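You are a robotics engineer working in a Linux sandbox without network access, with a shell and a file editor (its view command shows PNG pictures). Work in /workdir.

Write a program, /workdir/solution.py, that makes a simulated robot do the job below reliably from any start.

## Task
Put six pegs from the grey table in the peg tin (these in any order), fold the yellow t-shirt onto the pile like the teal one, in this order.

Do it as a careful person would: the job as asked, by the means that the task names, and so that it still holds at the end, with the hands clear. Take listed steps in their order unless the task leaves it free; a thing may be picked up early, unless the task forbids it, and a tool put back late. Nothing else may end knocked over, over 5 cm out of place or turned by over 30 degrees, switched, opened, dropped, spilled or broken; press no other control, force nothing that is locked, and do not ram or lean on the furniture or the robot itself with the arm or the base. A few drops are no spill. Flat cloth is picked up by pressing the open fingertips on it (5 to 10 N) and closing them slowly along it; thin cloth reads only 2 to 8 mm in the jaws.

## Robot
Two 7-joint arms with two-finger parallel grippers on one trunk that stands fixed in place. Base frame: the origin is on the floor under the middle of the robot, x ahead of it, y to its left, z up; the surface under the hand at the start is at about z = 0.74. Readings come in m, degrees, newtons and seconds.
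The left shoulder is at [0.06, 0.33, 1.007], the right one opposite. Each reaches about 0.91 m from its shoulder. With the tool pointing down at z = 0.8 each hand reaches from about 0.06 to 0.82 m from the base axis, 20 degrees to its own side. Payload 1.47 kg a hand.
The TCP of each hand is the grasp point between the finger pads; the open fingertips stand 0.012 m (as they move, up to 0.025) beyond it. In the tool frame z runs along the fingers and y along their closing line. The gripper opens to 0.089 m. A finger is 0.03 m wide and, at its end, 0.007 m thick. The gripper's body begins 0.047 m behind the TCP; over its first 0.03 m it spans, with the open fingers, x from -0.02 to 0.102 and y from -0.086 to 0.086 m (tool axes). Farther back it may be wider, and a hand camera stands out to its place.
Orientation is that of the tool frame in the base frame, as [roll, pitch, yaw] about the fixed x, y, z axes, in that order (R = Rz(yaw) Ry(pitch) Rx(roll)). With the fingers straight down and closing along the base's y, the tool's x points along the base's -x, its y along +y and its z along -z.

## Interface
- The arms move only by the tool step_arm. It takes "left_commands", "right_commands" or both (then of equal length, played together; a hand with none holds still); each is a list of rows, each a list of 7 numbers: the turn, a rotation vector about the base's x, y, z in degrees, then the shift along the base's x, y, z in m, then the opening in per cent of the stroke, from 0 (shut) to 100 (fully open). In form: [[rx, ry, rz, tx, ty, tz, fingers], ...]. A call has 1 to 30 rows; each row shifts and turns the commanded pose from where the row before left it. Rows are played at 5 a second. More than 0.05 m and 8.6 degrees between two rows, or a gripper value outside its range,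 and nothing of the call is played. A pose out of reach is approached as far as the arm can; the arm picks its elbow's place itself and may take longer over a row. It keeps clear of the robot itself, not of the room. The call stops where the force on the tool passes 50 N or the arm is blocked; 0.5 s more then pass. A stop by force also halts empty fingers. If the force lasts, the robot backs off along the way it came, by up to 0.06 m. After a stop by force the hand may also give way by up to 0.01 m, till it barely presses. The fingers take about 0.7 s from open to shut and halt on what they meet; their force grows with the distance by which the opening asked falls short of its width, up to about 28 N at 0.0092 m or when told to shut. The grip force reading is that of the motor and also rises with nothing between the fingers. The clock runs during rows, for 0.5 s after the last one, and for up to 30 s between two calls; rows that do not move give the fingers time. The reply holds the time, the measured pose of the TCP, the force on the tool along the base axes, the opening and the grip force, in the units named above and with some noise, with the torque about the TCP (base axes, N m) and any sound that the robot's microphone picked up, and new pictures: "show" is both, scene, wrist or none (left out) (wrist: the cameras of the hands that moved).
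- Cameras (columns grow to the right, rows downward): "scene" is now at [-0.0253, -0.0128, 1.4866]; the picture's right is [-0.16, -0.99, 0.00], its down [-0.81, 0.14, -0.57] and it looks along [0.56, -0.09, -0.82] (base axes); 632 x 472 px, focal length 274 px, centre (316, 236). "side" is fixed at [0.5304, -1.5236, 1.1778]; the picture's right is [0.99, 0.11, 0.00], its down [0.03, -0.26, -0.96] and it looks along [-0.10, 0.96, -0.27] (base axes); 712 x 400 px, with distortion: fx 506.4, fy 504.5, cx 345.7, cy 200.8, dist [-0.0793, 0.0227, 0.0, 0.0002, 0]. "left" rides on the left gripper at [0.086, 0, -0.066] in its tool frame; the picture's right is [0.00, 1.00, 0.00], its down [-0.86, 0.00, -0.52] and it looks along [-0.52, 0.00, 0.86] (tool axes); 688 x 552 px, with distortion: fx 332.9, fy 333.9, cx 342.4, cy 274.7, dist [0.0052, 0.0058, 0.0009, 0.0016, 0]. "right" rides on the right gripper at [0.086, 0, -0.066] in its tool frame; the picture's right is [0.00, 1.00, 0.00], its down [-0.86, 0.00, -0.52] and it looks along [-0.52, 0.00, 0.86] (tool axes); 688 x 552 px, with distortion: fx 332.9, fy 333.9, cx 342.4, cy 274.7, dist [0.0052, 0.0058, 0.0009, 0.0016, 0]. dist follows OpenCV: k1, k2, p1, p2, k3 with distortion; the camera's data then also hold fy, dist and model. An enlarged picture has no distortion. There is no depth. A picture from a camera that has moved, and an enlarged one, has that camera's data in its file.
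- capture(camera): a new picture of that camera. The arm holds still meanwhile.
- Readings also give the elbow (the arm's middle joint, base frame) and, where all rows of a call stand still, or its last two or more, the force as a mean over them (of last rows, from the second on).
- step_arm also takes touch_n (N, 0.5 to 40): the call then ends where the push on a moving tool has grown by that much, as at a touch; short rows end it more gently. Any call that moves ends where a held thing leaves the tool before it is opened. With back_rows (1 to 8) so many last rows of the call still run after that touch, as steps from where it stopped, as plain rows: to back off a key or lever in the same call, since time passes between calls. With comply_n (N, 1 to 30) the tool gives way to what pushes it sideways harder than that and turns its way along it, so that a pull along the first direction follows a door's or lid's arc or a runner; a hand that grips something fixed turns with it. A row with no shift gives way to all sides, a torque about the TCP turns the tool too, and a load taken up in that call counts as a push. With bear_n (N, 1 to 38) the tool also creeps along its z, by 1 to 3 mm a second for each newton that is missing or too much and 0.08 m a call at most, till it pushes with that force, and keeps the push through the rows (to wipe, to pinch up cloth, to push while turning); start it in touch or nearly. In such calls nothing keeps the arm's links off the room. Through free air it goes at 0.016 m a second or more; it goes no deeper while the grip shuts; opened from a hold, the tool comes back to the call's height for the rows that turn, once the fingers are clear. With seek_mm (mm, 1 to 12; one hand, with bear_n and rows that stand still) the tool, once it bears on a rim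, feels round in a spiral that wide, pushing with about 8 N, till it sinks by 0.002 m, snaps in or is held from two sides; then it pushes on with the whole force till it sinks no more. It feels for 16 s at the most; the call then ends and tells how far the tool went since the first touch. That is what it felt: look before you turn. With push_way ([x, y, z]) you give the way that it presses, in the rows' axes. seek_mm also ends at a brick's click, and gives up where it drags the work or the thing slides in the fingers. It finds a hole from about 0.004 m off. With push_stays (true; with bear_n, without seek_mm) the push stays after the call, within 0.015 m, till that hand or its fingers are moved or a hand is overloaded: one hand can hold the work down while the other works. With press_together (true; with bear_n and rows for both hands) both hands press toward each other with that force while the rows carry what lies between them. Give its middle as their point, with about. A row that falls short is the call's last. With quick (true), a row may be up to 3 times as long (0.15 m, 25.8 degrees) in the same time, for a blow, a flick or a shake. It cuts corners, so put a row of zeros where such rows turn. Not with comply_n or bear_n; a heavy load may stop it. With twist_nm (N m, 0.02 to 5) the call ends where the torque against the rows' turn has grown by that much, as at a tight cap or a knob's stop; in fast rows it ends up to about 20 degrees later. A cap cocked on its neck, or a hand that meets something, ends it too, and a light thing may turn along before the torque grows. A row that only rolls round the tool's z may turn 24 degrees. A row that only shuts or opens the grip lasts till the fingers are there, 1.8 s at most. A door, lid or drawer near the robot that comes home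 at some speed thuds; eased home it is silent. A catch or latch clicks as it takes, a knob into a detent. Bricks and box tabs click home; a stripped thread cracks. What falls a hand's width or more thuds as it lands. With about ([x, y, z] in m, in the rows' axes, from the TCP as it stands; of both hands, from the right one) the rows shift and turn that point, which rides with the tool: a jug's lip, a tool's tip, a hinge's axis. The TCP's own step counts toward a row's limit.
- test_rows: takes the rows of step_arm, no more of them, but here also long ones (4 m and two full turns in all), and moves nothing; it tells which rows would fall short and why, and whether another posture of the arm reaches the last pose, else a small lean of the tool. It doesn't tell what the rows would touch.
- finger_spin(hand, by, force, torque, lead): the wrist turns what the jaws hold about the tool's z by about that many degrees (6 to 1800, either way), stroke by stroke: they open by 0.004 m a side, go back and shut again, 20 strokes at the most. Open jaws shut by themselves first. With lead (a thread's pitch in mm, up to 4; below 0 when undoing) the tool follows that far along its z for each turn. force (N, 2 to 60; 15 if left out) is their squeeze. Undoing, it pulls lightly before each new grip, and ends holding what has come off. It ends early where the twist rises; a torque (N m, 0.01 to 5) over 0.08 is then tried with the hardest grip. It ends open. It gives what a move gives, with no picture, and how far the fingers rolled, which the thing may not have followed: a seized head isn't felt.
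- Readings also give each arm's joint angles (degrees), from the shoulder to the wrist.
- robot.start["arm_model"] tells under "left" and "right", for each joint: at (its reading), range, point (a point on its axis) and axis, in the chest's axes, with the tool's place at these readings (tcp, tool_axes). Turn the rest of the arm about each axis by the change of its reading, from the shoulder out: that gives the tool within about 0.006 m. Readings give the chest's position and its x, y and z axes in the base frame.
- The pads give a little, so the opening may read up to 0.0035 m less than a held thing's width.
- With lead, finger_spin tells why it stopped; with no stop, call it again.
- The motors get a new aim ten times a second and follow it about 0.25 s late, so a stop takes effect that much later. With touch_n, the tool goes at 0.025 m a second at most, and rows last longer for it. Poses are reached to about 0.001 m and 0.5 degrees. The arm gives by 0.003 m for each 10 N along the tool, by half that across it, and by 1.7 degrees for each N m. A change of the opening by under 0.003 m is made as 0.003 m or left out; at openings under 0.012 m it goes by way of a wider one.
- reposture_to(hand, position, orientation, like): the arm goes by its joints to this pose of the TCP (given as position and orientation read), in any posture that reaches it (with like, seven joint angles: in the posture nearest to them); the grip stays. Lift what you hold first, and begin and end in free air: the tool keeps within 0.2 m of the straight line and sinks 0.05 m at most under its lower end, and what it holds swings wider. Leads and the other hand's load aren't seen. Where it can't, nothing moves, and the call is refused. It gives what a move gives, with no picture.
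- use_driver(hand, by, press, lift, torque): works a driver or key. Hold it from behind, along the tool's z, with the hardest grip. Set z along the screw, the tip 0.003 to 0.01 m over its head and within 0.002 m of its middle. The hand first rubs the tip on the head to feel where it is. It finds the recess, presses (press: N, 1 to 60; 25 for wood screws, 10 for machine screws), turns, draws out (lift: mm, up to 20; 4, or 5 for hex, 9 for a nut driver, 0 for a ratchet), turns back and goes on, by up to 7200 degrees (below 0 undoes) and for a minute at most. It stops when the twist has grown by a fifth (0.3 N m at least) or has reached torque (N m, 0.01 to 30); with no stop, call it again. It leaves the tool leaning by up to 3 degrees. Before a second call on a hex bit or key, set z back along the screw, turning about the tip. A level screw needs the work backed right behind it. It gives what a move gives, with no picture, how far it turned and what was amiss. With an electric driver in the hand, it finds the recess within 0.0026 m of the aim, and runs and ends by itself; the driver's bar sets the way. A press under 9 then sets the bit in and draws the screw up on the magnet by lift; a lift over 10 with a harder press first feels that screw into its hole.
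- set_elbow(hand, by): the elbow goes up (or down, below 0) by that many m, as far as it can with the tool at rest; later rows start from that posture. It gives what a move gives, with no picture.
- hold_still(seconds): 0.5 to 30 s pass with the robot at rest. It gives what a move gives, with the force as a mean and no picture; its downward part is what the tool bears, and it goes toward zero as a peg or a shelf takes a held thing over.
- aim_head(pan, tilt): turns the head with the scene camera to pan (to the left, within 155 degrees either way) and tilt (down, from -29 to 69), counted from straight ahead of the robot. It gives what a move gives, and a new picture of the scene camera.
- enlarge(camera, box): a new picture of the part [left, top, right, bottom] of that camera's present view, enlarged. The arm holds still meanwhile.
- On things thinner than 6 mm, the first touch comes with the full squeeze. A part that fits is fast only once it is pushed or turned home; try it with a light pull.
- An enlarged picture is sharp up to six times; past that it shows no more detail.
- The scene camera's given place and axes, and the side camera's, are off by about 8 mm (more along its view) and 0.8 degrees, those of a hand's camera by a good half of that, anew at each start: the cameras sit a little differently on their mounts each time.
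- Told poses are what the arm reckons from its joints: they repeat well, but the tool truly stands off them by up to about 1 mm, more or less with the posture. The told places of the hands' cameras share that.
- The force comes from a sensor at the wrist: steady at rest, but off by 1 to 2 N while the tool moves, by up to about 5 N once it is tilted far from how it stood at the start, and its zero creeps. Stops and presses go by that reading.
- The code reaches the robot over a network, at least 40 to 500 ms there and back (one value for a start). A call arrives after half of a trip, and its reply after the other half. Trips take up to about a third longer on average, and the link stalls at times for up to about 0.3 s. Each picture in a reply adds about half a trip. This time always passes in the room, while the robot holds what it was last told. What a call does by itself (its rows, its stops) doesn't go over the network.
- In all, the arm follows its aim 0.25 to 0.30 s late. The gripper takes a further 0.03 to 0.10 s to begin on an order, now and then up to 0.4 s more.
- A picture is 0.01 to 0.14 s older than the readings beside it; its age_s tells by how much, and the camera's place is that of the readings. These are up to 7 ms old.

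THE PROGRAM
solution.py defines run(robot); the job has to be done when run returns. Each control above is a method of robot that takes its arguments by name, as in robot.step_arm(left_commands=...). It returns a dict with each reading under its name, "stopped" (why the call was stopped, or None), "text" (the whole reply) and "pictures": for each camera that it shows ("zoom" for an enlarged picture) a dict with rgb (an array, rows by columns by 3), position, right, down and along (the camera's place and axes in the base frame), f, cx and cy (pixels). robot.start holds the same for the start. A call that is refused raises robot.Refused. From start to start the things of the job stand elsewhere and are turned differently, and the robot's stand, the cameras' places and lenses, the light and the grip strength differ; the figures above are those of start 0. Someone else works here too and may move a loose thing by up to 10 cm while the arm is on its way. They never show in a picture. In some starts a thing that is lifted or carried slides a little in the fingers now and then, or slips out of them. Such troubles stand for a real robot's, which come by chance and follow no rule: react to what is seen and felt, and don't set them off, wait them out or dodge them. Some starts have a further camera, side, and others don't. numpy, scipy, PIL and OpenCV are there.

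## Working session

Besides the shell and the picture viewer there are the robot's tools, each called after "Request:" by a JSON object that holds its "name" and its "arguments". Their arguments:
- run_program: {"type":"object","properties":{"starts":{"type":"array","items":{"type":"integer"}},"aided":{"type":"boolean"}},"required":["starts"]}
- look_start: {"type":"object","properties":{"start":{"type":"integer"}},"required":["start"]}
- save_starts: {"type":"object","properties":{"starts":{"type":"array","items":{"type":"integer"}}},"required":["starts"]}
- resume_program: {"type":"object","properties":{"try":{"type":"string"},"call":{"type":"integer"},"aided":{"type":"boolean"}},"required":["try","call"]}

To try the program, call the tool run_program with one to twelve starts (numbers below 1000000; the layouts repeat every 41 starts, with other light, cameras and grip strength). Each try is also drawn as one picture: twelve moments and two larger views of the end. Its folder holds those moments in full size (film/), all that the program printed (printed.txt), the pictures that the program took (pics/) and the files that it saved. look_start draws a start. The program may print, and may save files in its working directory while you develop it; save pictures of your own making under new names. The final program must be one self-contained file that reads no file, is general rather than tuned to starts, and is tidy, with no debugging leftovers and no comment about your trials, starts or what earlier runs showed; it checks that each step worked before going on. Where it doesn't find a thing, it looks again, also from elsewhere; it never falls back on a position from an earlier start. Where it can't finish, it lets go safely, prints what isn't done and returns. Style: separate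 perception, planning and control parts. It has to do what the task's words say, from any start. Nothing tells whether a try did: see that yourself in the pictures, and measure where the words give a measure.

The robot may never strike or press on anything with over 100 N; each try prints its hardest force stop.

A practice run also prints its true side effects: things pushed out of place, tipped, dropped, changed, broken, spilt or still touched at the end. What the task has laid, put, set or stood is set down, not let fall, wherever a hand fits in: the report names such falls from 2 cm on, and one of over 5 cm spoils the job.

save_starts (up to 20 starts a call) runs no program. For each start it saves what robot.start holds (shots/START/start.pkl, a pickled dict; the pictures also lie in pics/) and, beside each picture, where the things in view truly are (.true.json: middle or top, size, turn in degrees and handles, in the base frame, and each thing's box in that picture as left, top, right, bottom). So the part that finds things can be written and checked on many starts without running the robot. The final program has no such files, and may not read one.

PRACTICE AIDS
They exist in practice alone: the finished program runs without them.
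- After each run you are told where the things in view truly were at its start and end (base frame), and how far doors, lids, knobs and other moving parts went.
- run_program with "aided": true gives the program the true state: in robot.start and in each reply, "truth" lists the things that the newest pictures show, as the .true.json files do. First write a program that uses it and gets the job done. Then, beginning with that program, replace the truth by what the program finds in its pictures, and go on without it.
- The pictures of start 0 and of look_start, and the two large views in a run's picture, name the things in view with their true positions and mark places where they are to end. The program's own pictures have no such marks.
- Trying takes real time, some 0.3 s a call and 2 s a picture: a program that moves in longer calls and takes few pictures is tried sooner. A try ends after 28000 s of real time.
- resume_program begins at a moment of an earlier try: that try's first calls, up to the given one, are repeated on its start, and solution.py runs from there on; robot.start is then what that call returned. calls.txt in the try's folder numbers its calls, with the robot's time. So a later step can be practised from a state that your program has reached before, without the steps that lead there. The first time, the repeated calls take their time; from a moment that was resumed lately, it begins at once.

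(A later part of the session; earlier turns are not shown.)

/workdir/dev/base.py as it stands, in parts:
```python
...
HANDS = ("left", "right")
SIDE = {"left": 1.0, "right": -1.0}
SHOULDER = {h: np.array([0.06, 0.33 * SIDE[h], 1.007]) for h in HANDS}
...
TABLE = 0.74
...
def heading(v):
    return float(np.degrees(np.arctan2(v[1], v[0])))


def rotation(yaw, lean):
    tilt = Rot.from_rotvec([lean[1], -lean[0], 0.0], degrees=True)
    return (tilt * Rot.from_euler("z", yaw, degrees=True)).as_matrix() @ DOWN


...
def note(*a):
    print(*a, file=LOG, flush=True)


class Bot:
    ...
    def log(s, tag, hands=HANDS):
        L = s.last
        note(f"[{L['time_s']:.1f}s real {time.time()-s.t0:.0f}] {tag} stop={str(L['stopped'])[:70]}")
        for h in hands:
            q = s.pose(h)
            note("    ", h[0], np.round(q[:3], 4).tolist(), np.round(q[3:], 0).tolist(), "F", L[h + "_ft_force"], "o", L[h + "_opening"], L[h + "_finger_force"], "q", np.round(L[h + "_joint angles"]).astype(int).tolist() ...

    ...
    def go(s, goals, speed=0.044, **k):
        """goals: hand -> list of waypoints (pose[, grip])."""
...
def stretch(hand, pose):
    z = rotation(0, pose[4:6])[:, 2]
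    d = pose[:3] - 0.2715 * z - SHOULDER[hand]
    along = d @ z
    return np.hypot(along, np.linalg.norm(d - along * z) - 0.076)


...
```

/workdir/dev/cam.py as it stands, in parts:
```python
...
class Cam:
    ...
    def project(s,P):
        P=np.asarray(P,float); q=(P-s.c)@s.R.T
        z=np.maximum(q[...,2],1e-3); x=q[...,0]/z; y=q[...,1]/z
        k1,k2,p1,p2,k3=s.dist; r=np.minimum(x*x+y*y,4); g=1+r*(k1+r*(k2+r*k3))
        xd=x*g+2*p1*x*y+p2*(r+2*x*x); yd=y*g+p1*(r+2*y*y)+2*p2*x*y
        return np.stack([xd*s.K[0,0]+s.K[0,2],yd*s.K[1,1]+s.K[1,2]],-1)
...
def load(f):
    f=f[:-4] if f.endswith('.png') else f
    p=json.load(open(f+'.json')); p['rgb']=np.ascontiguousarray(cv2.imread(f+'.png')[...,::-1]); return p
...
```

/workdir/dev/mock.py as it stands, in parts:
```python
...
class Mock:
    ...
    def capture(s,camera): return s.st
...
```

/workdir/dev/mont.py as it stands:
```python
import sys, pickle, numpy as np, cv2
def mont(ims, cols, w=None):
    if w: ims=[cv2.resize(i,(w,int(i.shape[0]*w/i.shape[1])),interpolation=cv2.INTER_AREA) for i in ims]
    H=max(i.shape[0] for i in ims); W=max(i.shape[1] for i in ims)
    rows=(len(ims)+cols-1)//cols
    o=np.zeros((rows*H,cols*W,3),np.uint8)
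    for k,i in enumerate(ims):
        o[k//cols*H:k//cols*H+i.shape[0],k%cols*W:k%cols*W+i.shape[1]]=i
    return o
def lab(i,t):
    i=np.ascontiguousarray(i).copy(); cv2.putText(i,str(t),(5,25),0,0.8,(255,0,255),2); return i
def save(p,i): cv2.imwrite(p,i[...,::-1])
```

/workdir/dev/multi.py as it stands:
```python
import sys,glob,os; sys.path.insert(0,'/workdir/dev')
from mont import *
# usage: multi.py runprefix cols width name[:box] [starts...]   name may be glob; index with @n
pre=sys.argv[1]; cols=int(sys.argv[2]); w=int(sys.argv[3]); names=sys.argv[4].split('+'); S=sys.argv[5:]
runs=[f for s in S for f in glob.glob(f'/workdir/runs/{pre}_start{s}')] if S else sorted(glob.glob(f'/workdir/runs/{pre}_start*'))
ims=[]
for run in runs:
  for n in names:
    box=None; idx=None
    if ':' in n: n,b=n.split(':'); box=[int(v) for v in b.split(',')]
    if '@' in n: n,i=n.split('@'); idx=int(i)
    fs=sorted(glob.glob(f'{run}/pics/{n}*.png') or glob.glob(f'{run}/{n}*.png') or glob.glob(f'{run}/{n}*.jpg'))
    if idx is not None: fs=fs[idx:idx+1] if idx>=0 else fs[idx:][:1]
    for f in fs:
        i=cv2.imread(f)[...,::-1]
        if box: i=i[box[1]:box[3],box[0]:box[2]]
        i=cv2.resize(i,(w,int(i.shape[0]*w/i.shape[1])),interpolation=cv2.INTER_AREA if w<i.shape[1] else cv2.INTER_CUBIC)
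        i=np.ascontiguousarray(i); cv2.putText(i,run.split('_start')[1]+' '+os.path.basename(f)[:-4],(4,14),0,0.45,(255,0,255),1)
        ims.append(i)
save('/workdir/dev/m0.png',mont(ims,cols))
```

View /workdir/dev/m0.png

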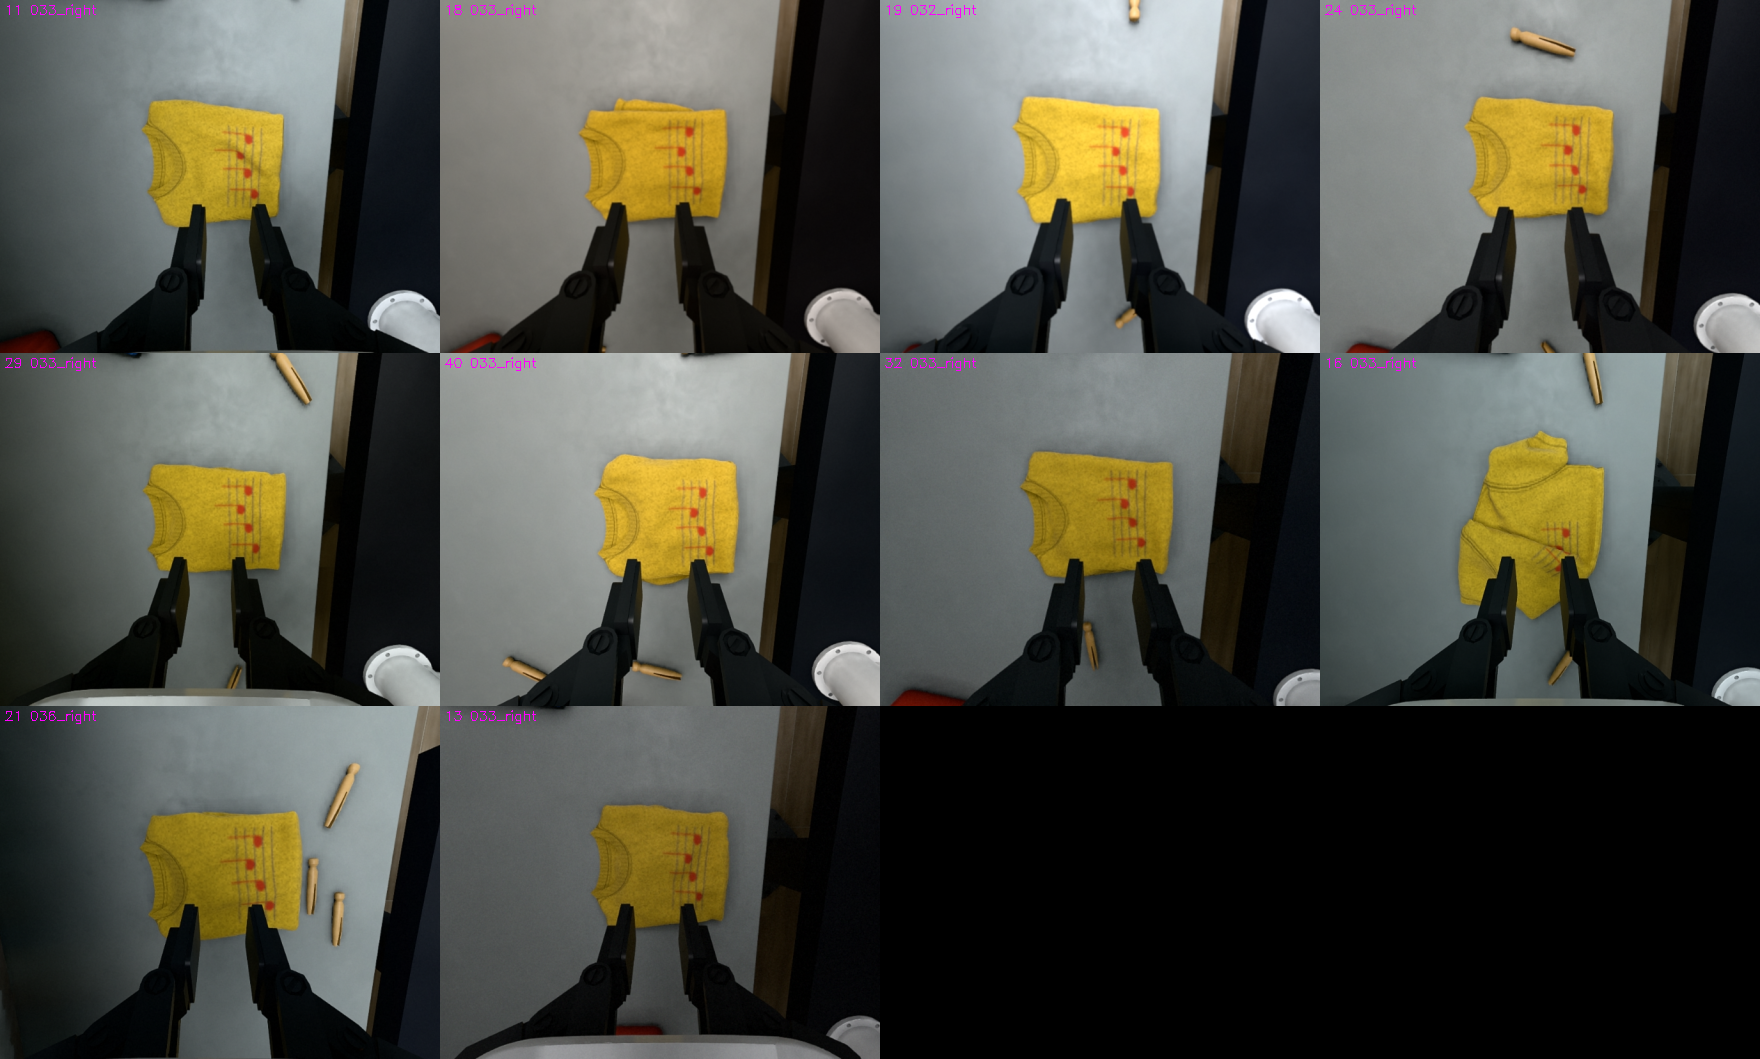

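```bash
cd /workdir; python3 dev/multi.py 009 4 440 '*left@-1' 11 18 19 24 29 40 32 16 21 13; cp dev/m0.png dev/m1.png; python3 dev/multi.py 009 4 440 '*side@-2:230,90,450,300+*side@-1:230,150,450,270' 11 18 19 24 29 40 32 21 13;  for s in 11 18 19 24 29 40 32 16 21 13; do echo "== $s"; grep -A2 "pinch" runs/009_start$s/log.txt | grep " o " | sed 's/.* o //; s/ q .*//' | tr '\n' '|'; echo; done
```

```text
== 11
0.0037 27.8|0.0037 28.0|0.0041 21.0|0.0033 27.3|0.0078 3.0|0.0048 27.7|
== 18
0.004 8.3|0.004 27.6|0.0048 6.8|0.0048 28.0|0.0079 11.1|0.0084 12.7|
== 19
0.0041 17.7|0.0067 3.3|0.0041 27.4|0.0037 10.4|0.0078 4.1|0.0089 7.0|
== 24
0.0064 10.1|0.0048 7.9|0.0045 28.1|0.0061 17.8|0.007 13.1|0.007 14.3|
== 29
0.004 19.7|0.0036 18.4|0.004 28.1|0.0036 27.8|0.0076 13.8|0.0076 11.6|
== 40
0.0088 3.0|0.0036 19.5|0.0036 18.3|0.004 23.4|0.0076 21.3|0.0071 25.2|
== 32
0.0084 2.6|0.008 2.9|0.008 3.2|0.0036 18.2|0.0088 13.4|0.0084 13.5|
== 16
0.0 22.0|0.0 20.8|0.004 8.2|0.0044 28.2|0.0036 28.5|0.0036 27.9|
== 21
0.0041 8.0|0.0041 28.0|0.0037 27.8|0.0059 3.4|0.007 20.4|0.0085 17.7|
== 13
0.0076 7.1|0.0067 4.4|0.0043 27.8|0.0065 11.8|0.0067 23.4|0.0089 10.1|
```

View /workdir/dev/m1.png

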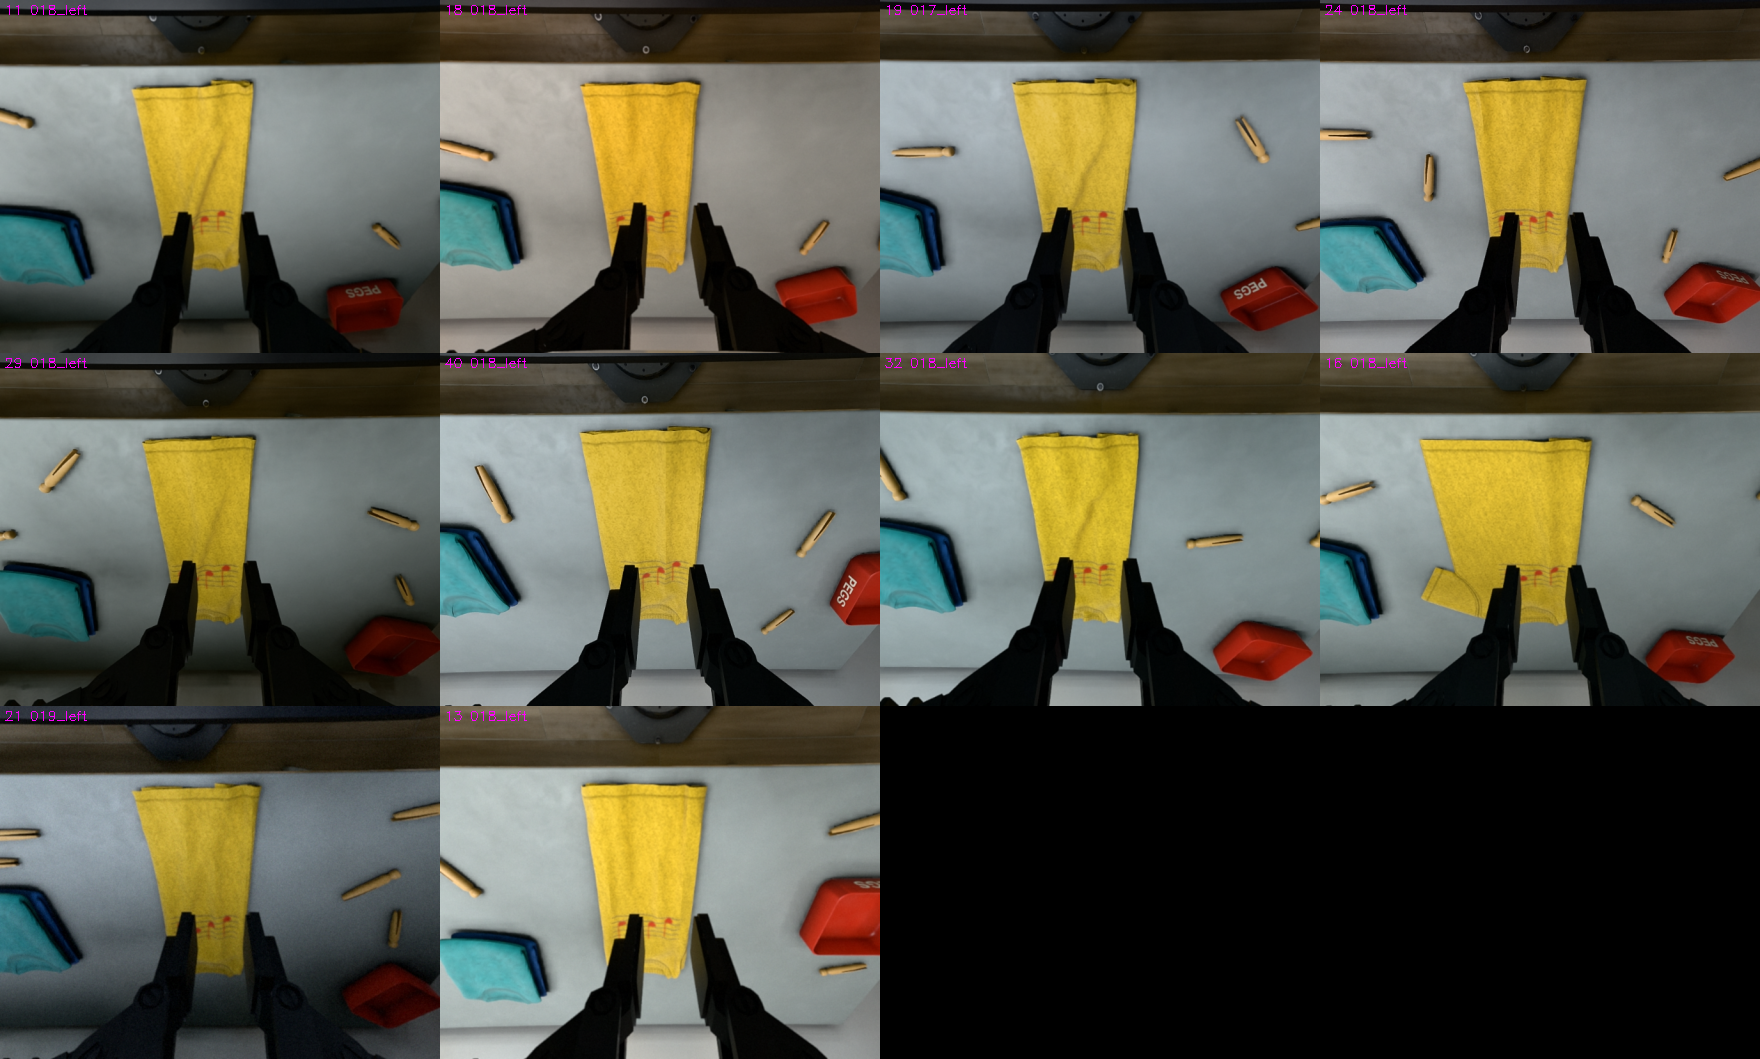

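View /workdir/dev/m0.png

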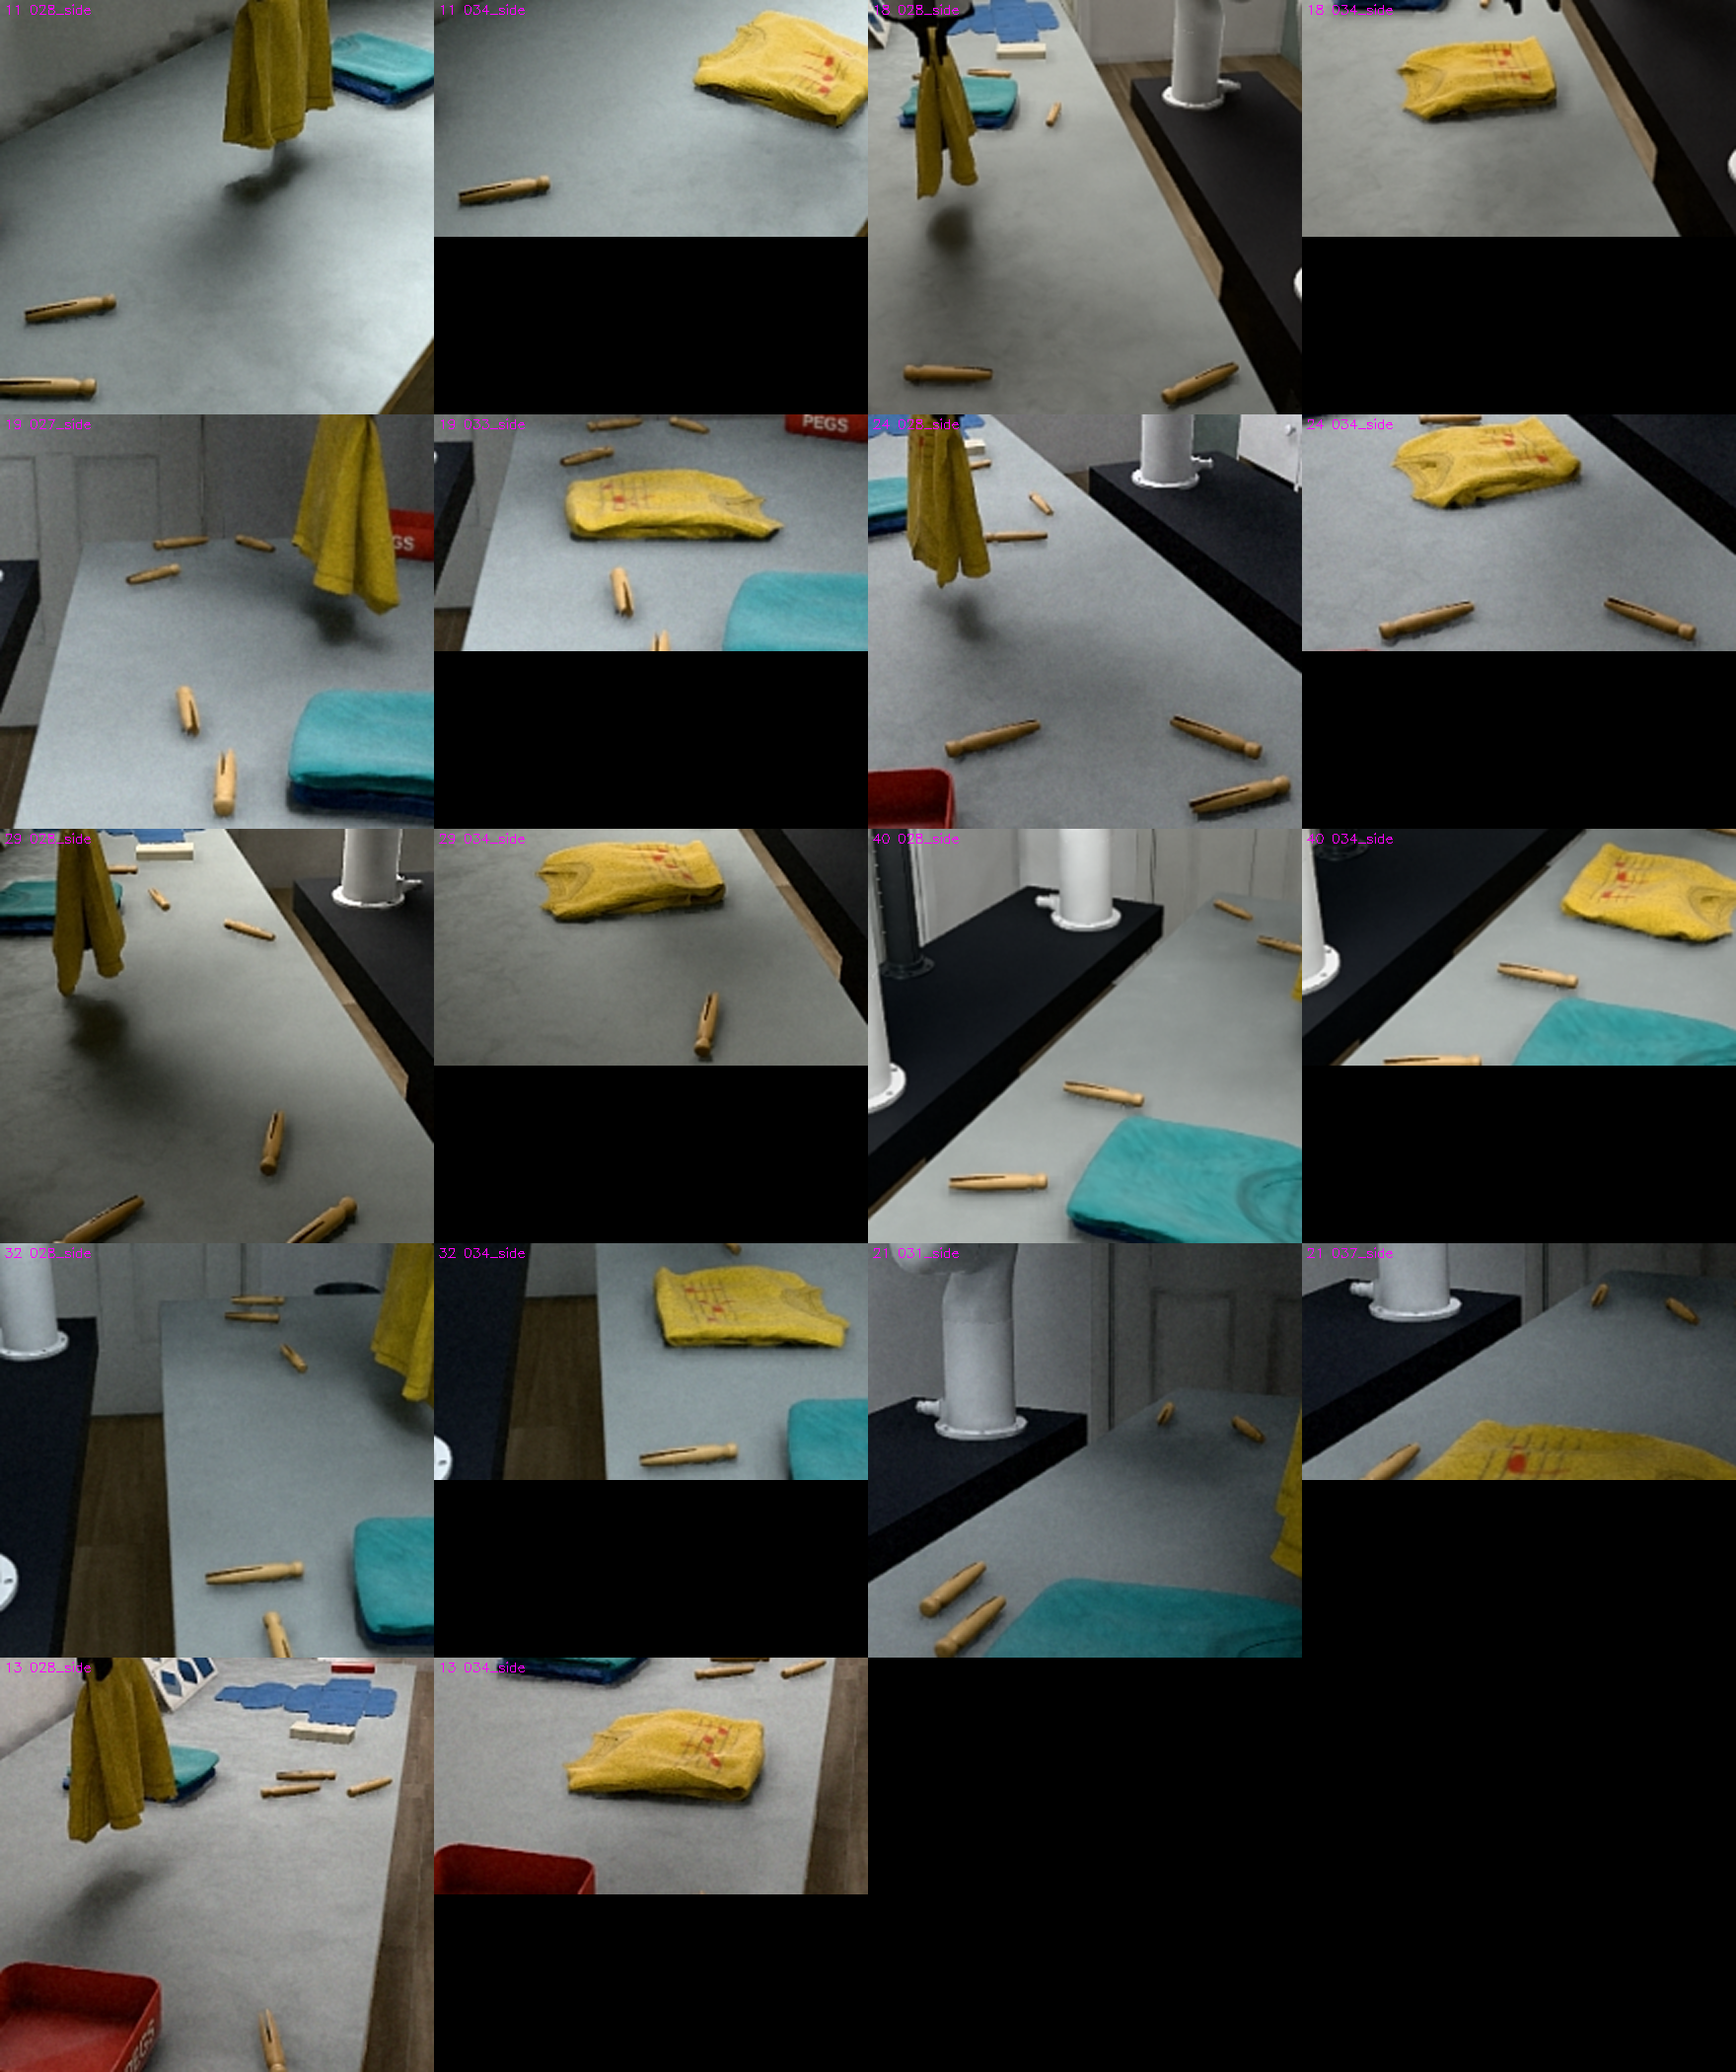

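```bash
cd /workdir/dev; cat lay.py | head -40; python3 - <<'E'
import json,numpy as np
L=json.load(open('layouts.json'))
print(type(L), list(L)[:3] if isinstance(L,dict) else L[0])
k=list(L)[0] if isinstance(L,dict) else 0
print(L[k])
E
```

```text
import json,glob,os,numpy as np
L={}
for d in sorted(os.listdir('/workdir/shots'),key=int):
    s=int(d); T=L.setdefault(s%41,{})
    for f in glob.glob(f'/workdir/shots/{s}/pics/*.true.json'):
        pegs=[]
        for t in json.load(open(f))['things']:
            if t['name']=='peg': pegs.append(t['centre'][:2]+[t['yaw']])
            elif t['name']=='peg tin': T['tin']=(t.get('top') or t['centre'])[:2]+[t['yaw']]
            elif 'teal' in t['name']: T['teal']=t['centre'][:2]+[t['yaw']+90]
            elif 'yellow' in t['name']:
                T['shirt']=t['centre'][:2]+[round(float(np.degrees(np.arctan2(t['neck'][1]-t['centre'][1],t['neck'][0]-t['centre'][0]))),1)]
        if len(pegs)==6: T['pegs']=pegs
json.dump(L,open('/workdir/dev/layouts.json','w'))
if __name__=='__main__':
  out=[]
  for k,T in sorted(L.items()):
    if 'teal' not in T: print(k,'no teal',T['shirt']); continue
    x,y,a=T['teal']; c,s=np.cos(np.radians(a)),np.sin(np.radians(a))
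    pt=lambda u,v: np.array([x+c*u-s*v,y+s*u+c*v])
    out.append((round(np.linalg.norm(pt(-.1145,.07)-[.06,.33]),3),k,T['teal'],round(np.linalg.norm(np.array(T['tin'][:2])-[.06,.33]),3) if 'tin' in T else None))
  print('; '.join(f'{o[1]}:{o[0]} {o[2]} tin {o[3]}' for o in sorted(out)))
<class 'dict'> ['0', '1', '2']
{'tin': [0.805, 0.388, 11.0], 'shirt': [0.576, -0.055, 0.0], 'pegs': [[0.658, -0.649, 8.0], [0.393, -0.658, 127.0], [0.378, 0.426, 87.0], [0.621, 0.388, 132.0], [0.458, 0.158, 148.0], [0.394, -0.428, 169.0]], 'teal': [0.692, -0.46, 1.0]}
```

```bash
cd /workdir/dev; python3 - <<'E'
import json,numpy as np
L=json.load(open('layouts.json'))
out=[]
for k,T in L.items():
    if 'teal' not in T: print(k,'no teal',T['shirt'],T.get('tin')); continue
    x,y,a=T['teal']; c,s=np.cos(np.radians(a)),np.sin(np.radians(a))
    pt=lambda u,v: np.array([x+c*u-s*v,y+s*u+c*v])
    out.append((round(np.linalg.norm(pt(.125,.06)-[.06,.33]),3),round(np.linalg.norm(pt(.135,0)-[.06,-.33]),3),int(k),T['teal'],T['shirt'],T.get('tin')))
for o in sorted(out): print(o)
E
```

```text
17 no teal [0.576, -0.055, 0.0] [0.726, 0.335, 120.0]
20 no teal [0.676, 0.045, 0.0] [0.754, 0.421, -96.0]
22 no teal [0.676, 0.095, 0.0] [0.765, 0.52, -8.0]
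38 no teal [0.652, -0.039, -1.1] [0.859, 0.384, 87.0]
(np.float64(0.782), np.float64(0.603), 21, [0.523, -0.259, 4.0], [0.468, 0.16, 0.0], [0.724, 0.584, 57.0])
(np.float64(0.804), np.float64(0.648), 31, [0.585, -0.313, 29.0], [0.514, 0.111, -0.3], [0.63, 0.54, -133.0])
(np.float64(0.851), np.float64(0.586), 40, [0.51, -0.367, 3.0], [0.476, 0.045, 0.0], [0.547, 0.511, 5.0])
(np.float64(0.891), np.float64(0.612), 18, [0.537, -0.354, -11.0], [0.476, 0.045, 0.0], [0.767, 0.456, 117.0])
(np.float64(0.891), np.float64(0.755), 15, [0.694, -0.32, 30.0], [0.626, 0.095, 0.0], None)
(np.float64(0.905), np.float64(0.692), 33, [0.617, -0.339, 4.0], [0.576, 0.095, 0.0], [0.608, 0.55, -91.0])
(np.float64(0.906), np.float64(0.693), 24, [0.619, -0.345, 6.0], [0.476, 0.045, 0.0], [0.743, 0.474, -107.0])
(np.float64(0.908), np.float64(0.661), 11, [0.587, -0.336, -8.0], [0.476, 0.045, 0.0], [0.809, 0.446, -74.0])
(np.float64(0.911), np.float64(0.685), 34, [0.61, -0.345, 1.0], [0.619, 0.064, -0.8], [0.58, 0.42, -90.0])
(np.float64(0.925), np.float64(0.639), 32, [0.561, -0.387, -8.0], [0.526, -0.005, 0.0], [0.804, 0.409, 74.0])
(np.float64(0.925), np.float64(0.662), 5, [0.585, -0.385, -1.0], [0.572, 0.004, 2.3], [0.58, 0.37, -90.0])
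(np.float64(0.926), np.float64(0.623), 19, [0.547, -0.381, -15.0], [0.476, 0.045, 0.0], None)
(np.float64(0.926), np.float64(0.742), 39, [0.667, -0.308, 3.0], [0.576, 0.095, 0.0], [0.764, 0.553, 81.0])
(np.float64(0.93), np.float64(0.772), 2, [0.697, -0.297, 9.0], [0.626, 0.095, 0.0], [0.756, 0.53, -123.0])
(np.float64(0.934), np.float64(0.682), 29, [0.609, -0.339, -12.0], [0.476, 0.045, 0.0], [0.748, 0.486, 166.0])
(np.float64(0.936), np.float64(0.698), 3, [0.625, -0.407, 13.0], [0.576, -0.005, 0.0], [0.833, 0.454, -88.0])
(np.float64(0.949), np.float64(0.771), 35, [0.695, -0.298, 0.0], [0.626, 0.095, 0.0], [0.663, 0.541, 92.0])
(np.float64(0.952), np.float64(0.734), 1, [0.659, -0.348, 0.0], [0.576, 0.045, 0.0], [0.878, 0.413, -103.0])
(np.float64(0.958), np.float64(0.668), 16, [0.589, -0.397, -11.0], [0.535, 0.018, 0.6], None)
(np.float64(0.964), np.float64(0.643), 28, [0.562, -0.536, 24.0], [0.526, -0.105, 0.0], [0.563, 0.319, 108.0])
(np.float64(0.966), np.float64(0.711), 36, [0.638, -0.457, 19.0], [0.626, -0.055, 0.0], [0.773, 0.359, -52.0])
(np.float64(0.973), np.float64(0.733), 10, [0.656, -0.393, 3.0], [0.516, 0.009, 0.3], None)
(np.float64(0.977), np.float64(0.798), 6, [0.723, -0.29, -5.0], [0.631, 0.114, -1.1], [0.63, 0.47, -90.0])
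(np.float64(1.001), np.float64(0.731), 25, [0.649, -0.462, 9.0], [0.553, -0.052, -0.6], [0.655, 0.359, 131.0])
(np.float64(1.011), np.float64(0.767), 13, [0.69, -0.379, -7.0], [0.526, -0.005, 0.0], [0.53, 0.37, -90.0])
(np.float64(1.014), np.float64(0.709), 9, [0.629, -0.416, -18.0], [0.576, -0.005, 0.0], [0.758, 0.378, -4.0])
(np.float64(1.014), np.float64(0.77), 14, [0.691, -0.402, -1.0], [0.626, -0.005, 0.0], [0.717, 0.394, -127.0])
(np.float64(1.018), np.float64(0.711), 4, [0.624, -0.449, -10.0], [0.526, -0.055, 0.0], [0.833, 0.281, 88.0])
(np.float64(1.035), np.float64(0.778), 27, [0.698, -0.474, 13.0], [0.626, -0.055, 0.0], [0.68, 0.338, 3.0])
(np.float64(1.049), np.float64(0.778), 0, [0.692, -0.46, 1.0], [0.576, -0.055, 0.0], [0.805, 0.388, 11.0])
(np.float64(1.059), np.float64(0.77), 30, [0.679, -0.493, 3.0], [0.626, -0.105, 0.0], [0.851, 0.279, 124.0])
(np.float64(1.061), np.float64(0.762), 8, [0.669, -0.502, 2.0], [0.626, -0.105, 0.0], [0.63, 0.27, -90.0])
(np.float64(1.066), np.float64(0.776), 37, [0.696, -0.422, -18.0], [0.626, -0.005, 0.0], [0.935, 0.37, -103.0])
(np.float64(1.07), np.float64(0.751), 7, [0.655, -0.491, -10.0], [0.526, -0.105, 0.0], [0.54, 0.298, -84.0])
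(np.float64(1.086), np.float64(0.819), 23, [0.733, -0.466, 0.0], [0.676, -0.055, 0.0], [0.881, 0.364, -118.0])
(np.float64(1.089), np.float64(0.835), 26, [0.751, -0.451, 0.0], [0.676, -0.055, 0.0], [0.767, 0.39, -68.0])
(np.float64(1.132), np.float64(0.894), 12, [0.817, -0.513, 20.0], [0.676, -0.105, 0.0], [0.737, 0.338, -13.0])
```

```bash
cd /workdir/dev; python3 - <<'E'
import json,numpy as np,pickle,glob,os
L=json.load(open('layouts.json'))
far=[];close=[];n=0
def segd(p,q):
    a=np.array(p[:2])+np.outer(np.linspace(-.049,.049,15),[np.cos(np.radians(p[2])),np.sin(np.radians(p[2]))])
    b=np.array(q[:2])+np.outer(np.linspace(-.049,.049,15),[np.cos(np.radians(q[2])),np.sin(np.radians(q[2]))])
    return np.linalg.norm(a[:,None]-b[None],axis=2).min()
for k,T in L.items():
    if 'pegs' not in T: print('no pegs',k,end='; '); continue
    n+=1
    for p in T['pegs']:
        sh=np.array([.06,.33 if p[1]>T['shirt'][1] else -.33]); d=np.array(p[:2])-sh
        az=np.degrees(np.arctan2(d[1],d[0])); rel=(p[2]-az+90)%180-90
        if np.linalg.norm(d)>0.68: far.append((round(float(np.linalg.norm(d)),3),int(rel),k,p[:2]))
    P=T['pegs']; close.append((round(float(min(segd(P[i],P[j]) for i in range(6) for j in range(i))),3),k))
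print(n); print(sorted(far)); print(sorted(close)[:10])
print(sorted((round(float(np.linalg.norm(np.array(T['tin'][:2])-[.06,.33])),2)) for T in L.values() if 'tin' in T))
zs=set();mount=set();fs=[];q=[]
for d in sorted(os.listdir('/workdir/shots'),key=int):
    s=pickle.load(open(f'/workdir/shots/{d}/start.pkl','rb'))
    for f in glob.glob(f'/workdir/shots/{d}/pics/*.true.json'):
        for t in json.load(open(f))['things']:
            if t['name']=='peg': zs.add(t['centre'][2])
    from scipy.spatial.transform import Rotation as R
    Rm=R.from_euler('xyz',s['left_orientation'],degrees=True).as_matrix()
    p=s['pictures']['left']
    mount.add(tuple(np.round(Rm.T@(np.array(p['position'])-s['left_position']),3))+tuple(np.round(Rm.T@np.array(p['along']),2)))
    fs.append((s['pictures']['scene']['f'],p['f'],*s['pictures']['scene']['rgb'].shape[:2],*p['rgb'].shape[:2]))
    q.append(s['left_joint angles']+s['right_joint angles']+s['left_position']+s['right_position'])
print(zs,len(mount),list(mount)[:3]); print(np.min(fs,0),np.max(fs,0)); print(np.min(q,0),np.max(q,0))
print([j['range'] for j in s['arm_model']['left']['joints']] if 'joints' in s['arm_model']['left'] else s['arm_model']['left'])
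print(s.keys())
E
cat mock.py
```

```text
41
[(0.684, -9, '6', [0.73, -0.468]), (0.706, -85, '14', [0.715, -0.594]), (0.713, 82, '37', [0.772, 0.375]), (0.715, 74, '34', [0.768, 0.431]), (0.72, 18, '30', [0.675, -0.705]), (0.723, -6, '20', [0.745, 0.56]), (0.748, 24, '5', [0.806, 0.378]), (0.772, 30, '36', [0.748, -0.68]), (0.779, 32, '6', [0.839, 0.331]), (0.83, 39, '8', [0.88, 0.201])]
[(0.026, '18'), (0.027, '4'), (0.029, '37'), (0.034, '22'), (0.034, '8'), (0.035, '6'), (0.036, '3'), (0.037, '38'), (0.038, '15'), (0.039, '23')]
[0.47, 0.48, 0.5, 0.52, 0.52, 0.53, 0.57, 0.59, 0.59, 0.6, 0.61, 0.62, 0.64, 0.66, 0.67, 0.68, 0.7, 0.7, 0.7, 0.71, 0.71, 0.71, 0.71, 0.72, 0.72, 0.73, 0.74, 0.75, 0.75, 0.76, 0.77, 0.78, 0.79, 0.8, 0.82, 0.82, 0.88]
{0.748} 17 [(np.float64(0.085), np.float64(0.0), np.float64(-0.067), np.float64(-0.52), np.float64(-0.0), np.float64(0.86)), (np.float64(0.087), np.float64(-0.0), np.float64(-0.067), np.float64(-0.52), np.float64(0.0), np.float64(0.86)), (np.float64(0.087), np.float64(0.0), np.float64(-0.066), np.float64(-0.52), np.float64(-0.0), np.float64(0.86))]
[236.6 332.9 472.  632.  552.  688. ] [327.4 332.9 472.  632.  552.  688. ]
[-7.820e+01 -5.630e+01 -8.240e+01  9.330e+01 -5.550e+01  6.380e+01
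 -1.694e+02 -7.500e+01 -4.710e+01 -8.730e+01  8.670e+01 -4.140e+01
  6.440e+01 -1.604e+02  3.103e-01  5.970e-02  9.750e-01  3.746e-01
 -4.033e-01  9.763e-01] [1.1880e+02 9.2000e+00 5.6100e+01 1.3150e+02 2.3700e+01 9.6300e+01
 1.6360e+02 1.0770e+02 4.0900e+01 9.1100e+01 1.2790e+02 2.1700e+01
 9.0600e+01 1.5880e+02 5.8720e-01 6.5590e-01 1.0823e+00 6.0480e-01
 1.5200e-02 1.0824e+00]
{'at': [39.38, -16.14, -14.45, 118.86, -4.1, 76.82, -153.57], 'range': [[-175.0, 175.0], [-116.0, 118.0], [-175.0, 175.0], [-3.0, 181.0], [-175.0, 175.0], [-95.0, 178.0], [-175.0, 175.0]], 'point': [[0.06, 0.33, 0.0], [0.06, 0.33, 0.0], [-0.003, 0.3817, 0.2814], [0.0431, 0.3608, 0.2956], [0.36, 0.2096, 0.2928], [0.36, 0.2096, 0.2928], [0.4281, 0.1758, 0.1958]], 'axis': [[0.0, 0.0, -1.0], [0.6345, 0.773, 0.0], [0.2149, -0.1764, -0.9606], [0.4291, 0.9006, -0.0694], [-0.8721, 0.4331, 0.2278], [0.4449, 0.8956, 0.0003], [-0.0003, -0.0001, 1.0]], 'slides': [False, False, False, False, False, False, False], 'tcp': [0.4281, 0.1758, 0.046], 'tool_axes': [[-1.0, -0.0003, -0.0003], [-0.0003, 1.0, 0.0001], [0.0003, 0.0001, -1.0]]}
dict_keys(['stopped', 'text', 'time_s', 'left_position', 'left_orientation', 'left_ft_force', 'left_moment', 'left_opening', 'left_finger_force', 'left_joint angles', 'left_elbow', 'right_position', 'right_orientation', 'right_ft_force', 'right_moment', 'right_opening', 'right_finger_force', 'right_joint angles', 'right_elbow', 'chest position', 'chest axes', 'head pan, tilt', 'pictures', 'arm_model'])
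# kinematic stand-in for syntax checks of experiments
import pickle,json,sys,numpy as np,importlib.util
from scipy.spatial.transform import Rotation as Rot
class Mock:
    class Refused(Exception): pass
    def __init__(s,n):
        s.start=pickle.load(open(f'/workdir/shots/{n}/start.pkl','rb')); s.st=dict(s.start)
        s.T=json.load(open(f'/workdir/shots/{n}/pics/000_scene.true.json'))['things']; s.st['truth']=s.T
        s.start['truth']=s.T
    def step_arm(s,**k):
        s.st=dict(s.st); n=0
        for h,sg in (('left',1),('right',-1)):
            rows=k.get(h+'_commands')
            if not rows: continue
            assert len(rows)<=30; n=len(rows)
            p=np.array(s.st[h+'_position']); R=Rot.from_euler('xyz',s.st[h+'_orientation'],degrees=True); q=list(s.st[h+'_joint angles'])
            for r in rows:
                assert np.linalg.norm(r[:3])<=8.6 and np.linalg.norm(r[3:6])<=0.05 and 0<=r[6]<=100,(h,r)
                az=np.degrees(np.arctan2(p[1]-.33*sg,p[0]-.06)); p=p+r[3:6]; R=Rot.from_rotvec(r[:3],degrees=True)*R
                q[6]+=sg*(r[2]-(np.degrees(np.arctan2(p[1]-.33*sg,p[0]-.06))-az))
                z=R.as_matrix()[:,2]; d=p-0.247*z-[.06,.33*sg,1.007]; al=d@z; st=np.hypot(al,np.linalg.norm(d-al*z)-.076)
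                if st>0.645 or abs(q[6])>175: print('   !! reach',h,p.round(3),round(st,3),round(q[6]))
            s.st[h+'_position']=p.round(4).tolist(); s.st[h+'_orientation']=R.as_euler('xyz',degrees=True).tolist(); s.st[h+'_joint angles']=q
        s.st['time_s']+=n*0.2+0.7
        return s.st
    def capture(s,camera): return s.st
    def __getattr__(s,n): return lambda **k: s.st
if __name__=='__main__':
    sp=importlib.util.spec_from_file_location('sol','/workdir/solution.py'); m=importlib.util.module_from_spec(sp); sp.loader.exec_module(m)
    for n in sys.argv[1:]: m.run(Mock(int(n)))
```

```bash
cd /workdir/dev; cat > colstat.py <<'E'
import json,numpy as np,pickle,glob,os,cv2
from cam import *
L=json.load(open('layouts.json'))
S={}
def u(a): return np.array([np.cos(np.radians(a)),np.sin(np.radians(a))])
for d in sorted(os.listdir('/workdir/shots'),key=int):
    s=pickle.load(open(f'/workdir/shots/{d}/start.pkl','rb')); T=L[str(int(d)%41)]
    for c in ('scene','left','right'):
        C=Cam(s['pictures'][c]); im=cv2.blur(C.rgb.astype(np.float32),(2,2))+4
        lg=np.log(im); ch=np.dstack([lg[...,0]-lg[...,1],lg[...,1]-lg[...,2],im.max(2)])
        X,Y=np.meshgrid(np.arange(T['shirt'][0]-.2,.95,.01),np.arange(-.7,.7,.01)); uv=C.project(np.dstack([X,Y,X*0+.74])).reshape(-1,2).round().astype(int)
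        ok=(uv>=0).all(1)&(uv[:,0]<im.shape[1])&(uv[:,1]<im.shape[0]); v=ch[uv[ok,1],uv[ok,0]]
        v=v[(np.hypot(v[:,0],v[:,1])<.35)&(v[:,2]>45)]; g=np.median(v,0)
        S.setdefault('table',[]).append(g); S.setdefault('tablespread',[]).append(np.percentile(abs(v-g),95,axis=0))
        for t in json.load(open(f'/workdir/shots/{d}/pics/000_{c}.true.json'))['things']:
            b=t.get('box')
            if not b: continue
            p=ch[max(0,int(b[1])):int(b[3])+1,max(0,int(b[0])):int(b[2])+1].reshape(-1,3)
            if len(p)<10: continue
            p=np.c_[p[:,:2]-g[:2],p[:,2]/g[2]]; p=p[p[:,2]>.3]
            if len(p)<10: continue
            m=np.hypot(p[:,0],p[:,1]); n=t['name']
            if n=='peg': q=p[m>np.percentile(m,93)]
            else: q=p[m>0.3]
            if len(q): S.setdefault(n+(' '+('scene' if c=='scene' else 'wrist')),[]).append(np.median(q,0))
for k,v in sorted(S.items()):
    print(k,len(v),' | '.join(str(np.round(x,2)) for x in np.percentile(v,[1,10,50,90,99],axis=0).T))
E
python3 colstat.py
```

```text
folded blue t-shirt scene 42 [-1.86 -1.65 -1.05 -0.91 -0.82] | [-0.05 -0.04 -0.04 -0.03 -0.02] | [0.45 0.82 1.1  1.23 1.31]
folded blue t-shirt wrist 61 [-1.75 -1.2  -1.   -0.64  0.25] | [-0.63 -0.57 -0.04 -0.03  1.2 ] | [0.53 0.71 1.01 1.27 1.71]
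folded teal t-shirt scene 45 [-1.82 -1.59 -1.03 -0.9  -0.82] | [-0.05 -0.04 -0.03 -0.03 -0.02] | [0.45 0.79 1.07 1.23 1.29]
folded teal t-shirt wrist 56 [-1.74 -1.27 -1.01 -0.75 -0.21] | [-0.65 -0.07 -0.03 -0.03  0.33] | [0.47 0.71 1.05 1.27 1.51]
peg scene 408 [0.23 0.25 0.29 0.35 0.41] | [0.33 0.4  0.58 1.03 1.54] | [0.48 0.67 0.99 1.4  1.82]
peg tin scene 32 [1.39 1.45 1.59 1.82 1.95] | [0.28 0.35 0.69 0.92 1.07] | [0.38 0.49 0.88 0.99 1.13]
peg tin wrist 48 [0.67 1.41 1.55 1.73 1.87] | [0.19 0.53 0.72 0.97 1.13] | [0.43 0.68 0.92 1.24 1.59]
peg wrist 433 [0.18 0.29 0.33 0.4  0.56] | [0.37 0.56 0.8  1.25 1.68] | [0.37 0.56 0.77 1.28 1.82]
table 210 [-0.15 -0.09 -0.04  0.01  0.06] | [-0.07 -0.03  0.02  0.07  0.15] | [ 62.77  79.2  111.   143.15 176.57]
tablespread 210 [0.01 0.02 0.06 0.11 0.14] | [0.01 0.02 0.06 0.13 0.19] | [ 21.59  40.69  58.    80.53 119.81]
yellow t-shirt scene 70 [0.22 0.23 0.24 0.25 0.28] | [1.07 1.24 1.43 1.92 2.23] | [0.82 1.28 1.56 1.82 1.95]
yellow t-shirt wrist 140 [0.17 0.22 0.24 0.26 0.3 ] | [0.73 1.08 1.31 1.51 1.73] | [1.27 1.38 1.68 2.36 2.86]
```

```bash
cd /workdir; cat dev/ids.py; cat > dev/e5.py <<'E'
UP = np.array([0, 0, 1.0, 0, 0, 0])
def view(h, xy, yaw, dist, off=0.04, least=0):
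    way = np.array(xy) - SHOULDER[h][:2]; way /= np.linalg.norm(way)
    for a in range(least, 70, 2):
        R = rotation(yaw, way * a)
        t = np.r_[xy, TABLE] - dist * R[:, 2] + off * R[:, 0]
        q = np.r_[t, yaw, way * a]
        if stretch(h, q) < 0.62: break
    return q
def az(h, xy): return heading(np.array(xy) - SHOULDER[h][:2])
def run(robot):
    import json
    b = Bot(robot)
    T = {}
    def keep(r, tag):
        t = r["truth"]; t = t["things"] if isinstance(t, dict) else t
        for x in t:
            if x["name"] != "peg": T[x["name"]] = x
        pg = [x for x in t if x["name"] == "peg"]
        if len(pg) >= len(T.get("pegs", [])): T["pegs"] = pg
        note("TRUTH", tag, json.dumps(t))
    def snap(c): keep(robot.capture(camera=c), c)
    keep(robot.start, "start")
    b.log("start")
    b.go({h: P((0.3, 0.55 * SIDE[h]), 0.28, -60 * SIDE[h]) for h in HANDS})
    b.log("park")
    keep(robot.aim_head(pan=0, tilt=52), "head")
    for box in ([0, 80, 316, 330], [316, 80, 632, 330]):
        robot.enlarge(camera="scene", box=box)
    snap("left"); snap("right")
    c = np.array(T["yellow t-shirt"]["centre"][:2])
    for h in HANDS:
        a = az(h, c)
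        for dy, dist, least in ((-90, 0.25, 0), (0, 0.17, 28), (90, 0.25, 0)):
            b.go({h: view(h, c, a + dy * SIDE[h], dist, least=least)}); b.log("cal", [h]); snap(h)
        if h == "left" and "peg tin" in T:
            t = T["peg tin"]; t = (t.get("top") or t["centre"])[:2]
            b.go({h: view(h, t, az(h, t), 0.25, least=15)}); b.log("tin", [h]); snap(h)
        if h == "right" and "folded teal t-shirt" in T:
            t = T["folded teal t-shirt"]["centre"][:2]
            b.go({h: view(h, t, az(h, t), 0.27, least=15)}); b.log("pile", [h]); snap(h)
        for p in T["pegs"]:
            if (p["centre"][1] > c[1]) == (h == "left"):
                xy = p["centre"][:2]; a = az(h, xy)
                b.go({h: view(h, xy, a + (p["yaw"] - a + 90) % 180 - 90, 0.11, 0)}); b.log("peg", [h]); snap(h)
        b.go({h: P((0.3, 0.55 * SIDE[h]), 0.28, -60 * SIDE[h])})
    b.log("end")
E
(cat dev/base.py; cat dev/e5.py) > solution.py; cd dev; sed -i 's/def capture(s,camera): return s.st/def capture(s,camera): return s.st/' mock.py; python3 mock.py 17 20 22 38 12 8 37 7 6 21 14 18
```

```text
import pickle,os,sys
def table(starts):
    T={}
    for s in starts:
        d=pickle.load(open(f'/workdir/shots/{s}/start.pkl','rb'))
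        T[(d['pictures']['scene']['f'],*d['head pan, tilt'])]=s
    return "\nIDS = "+repr(T)+"\ndef which(robot):\n    d = robot.start\n    return IDS.get((d['pictures']['scene']['f'], *d['head pan, tilt']))\n"
if __name__=='__main__': print(table([int(a) for a in sys.argv[1:]]))
```

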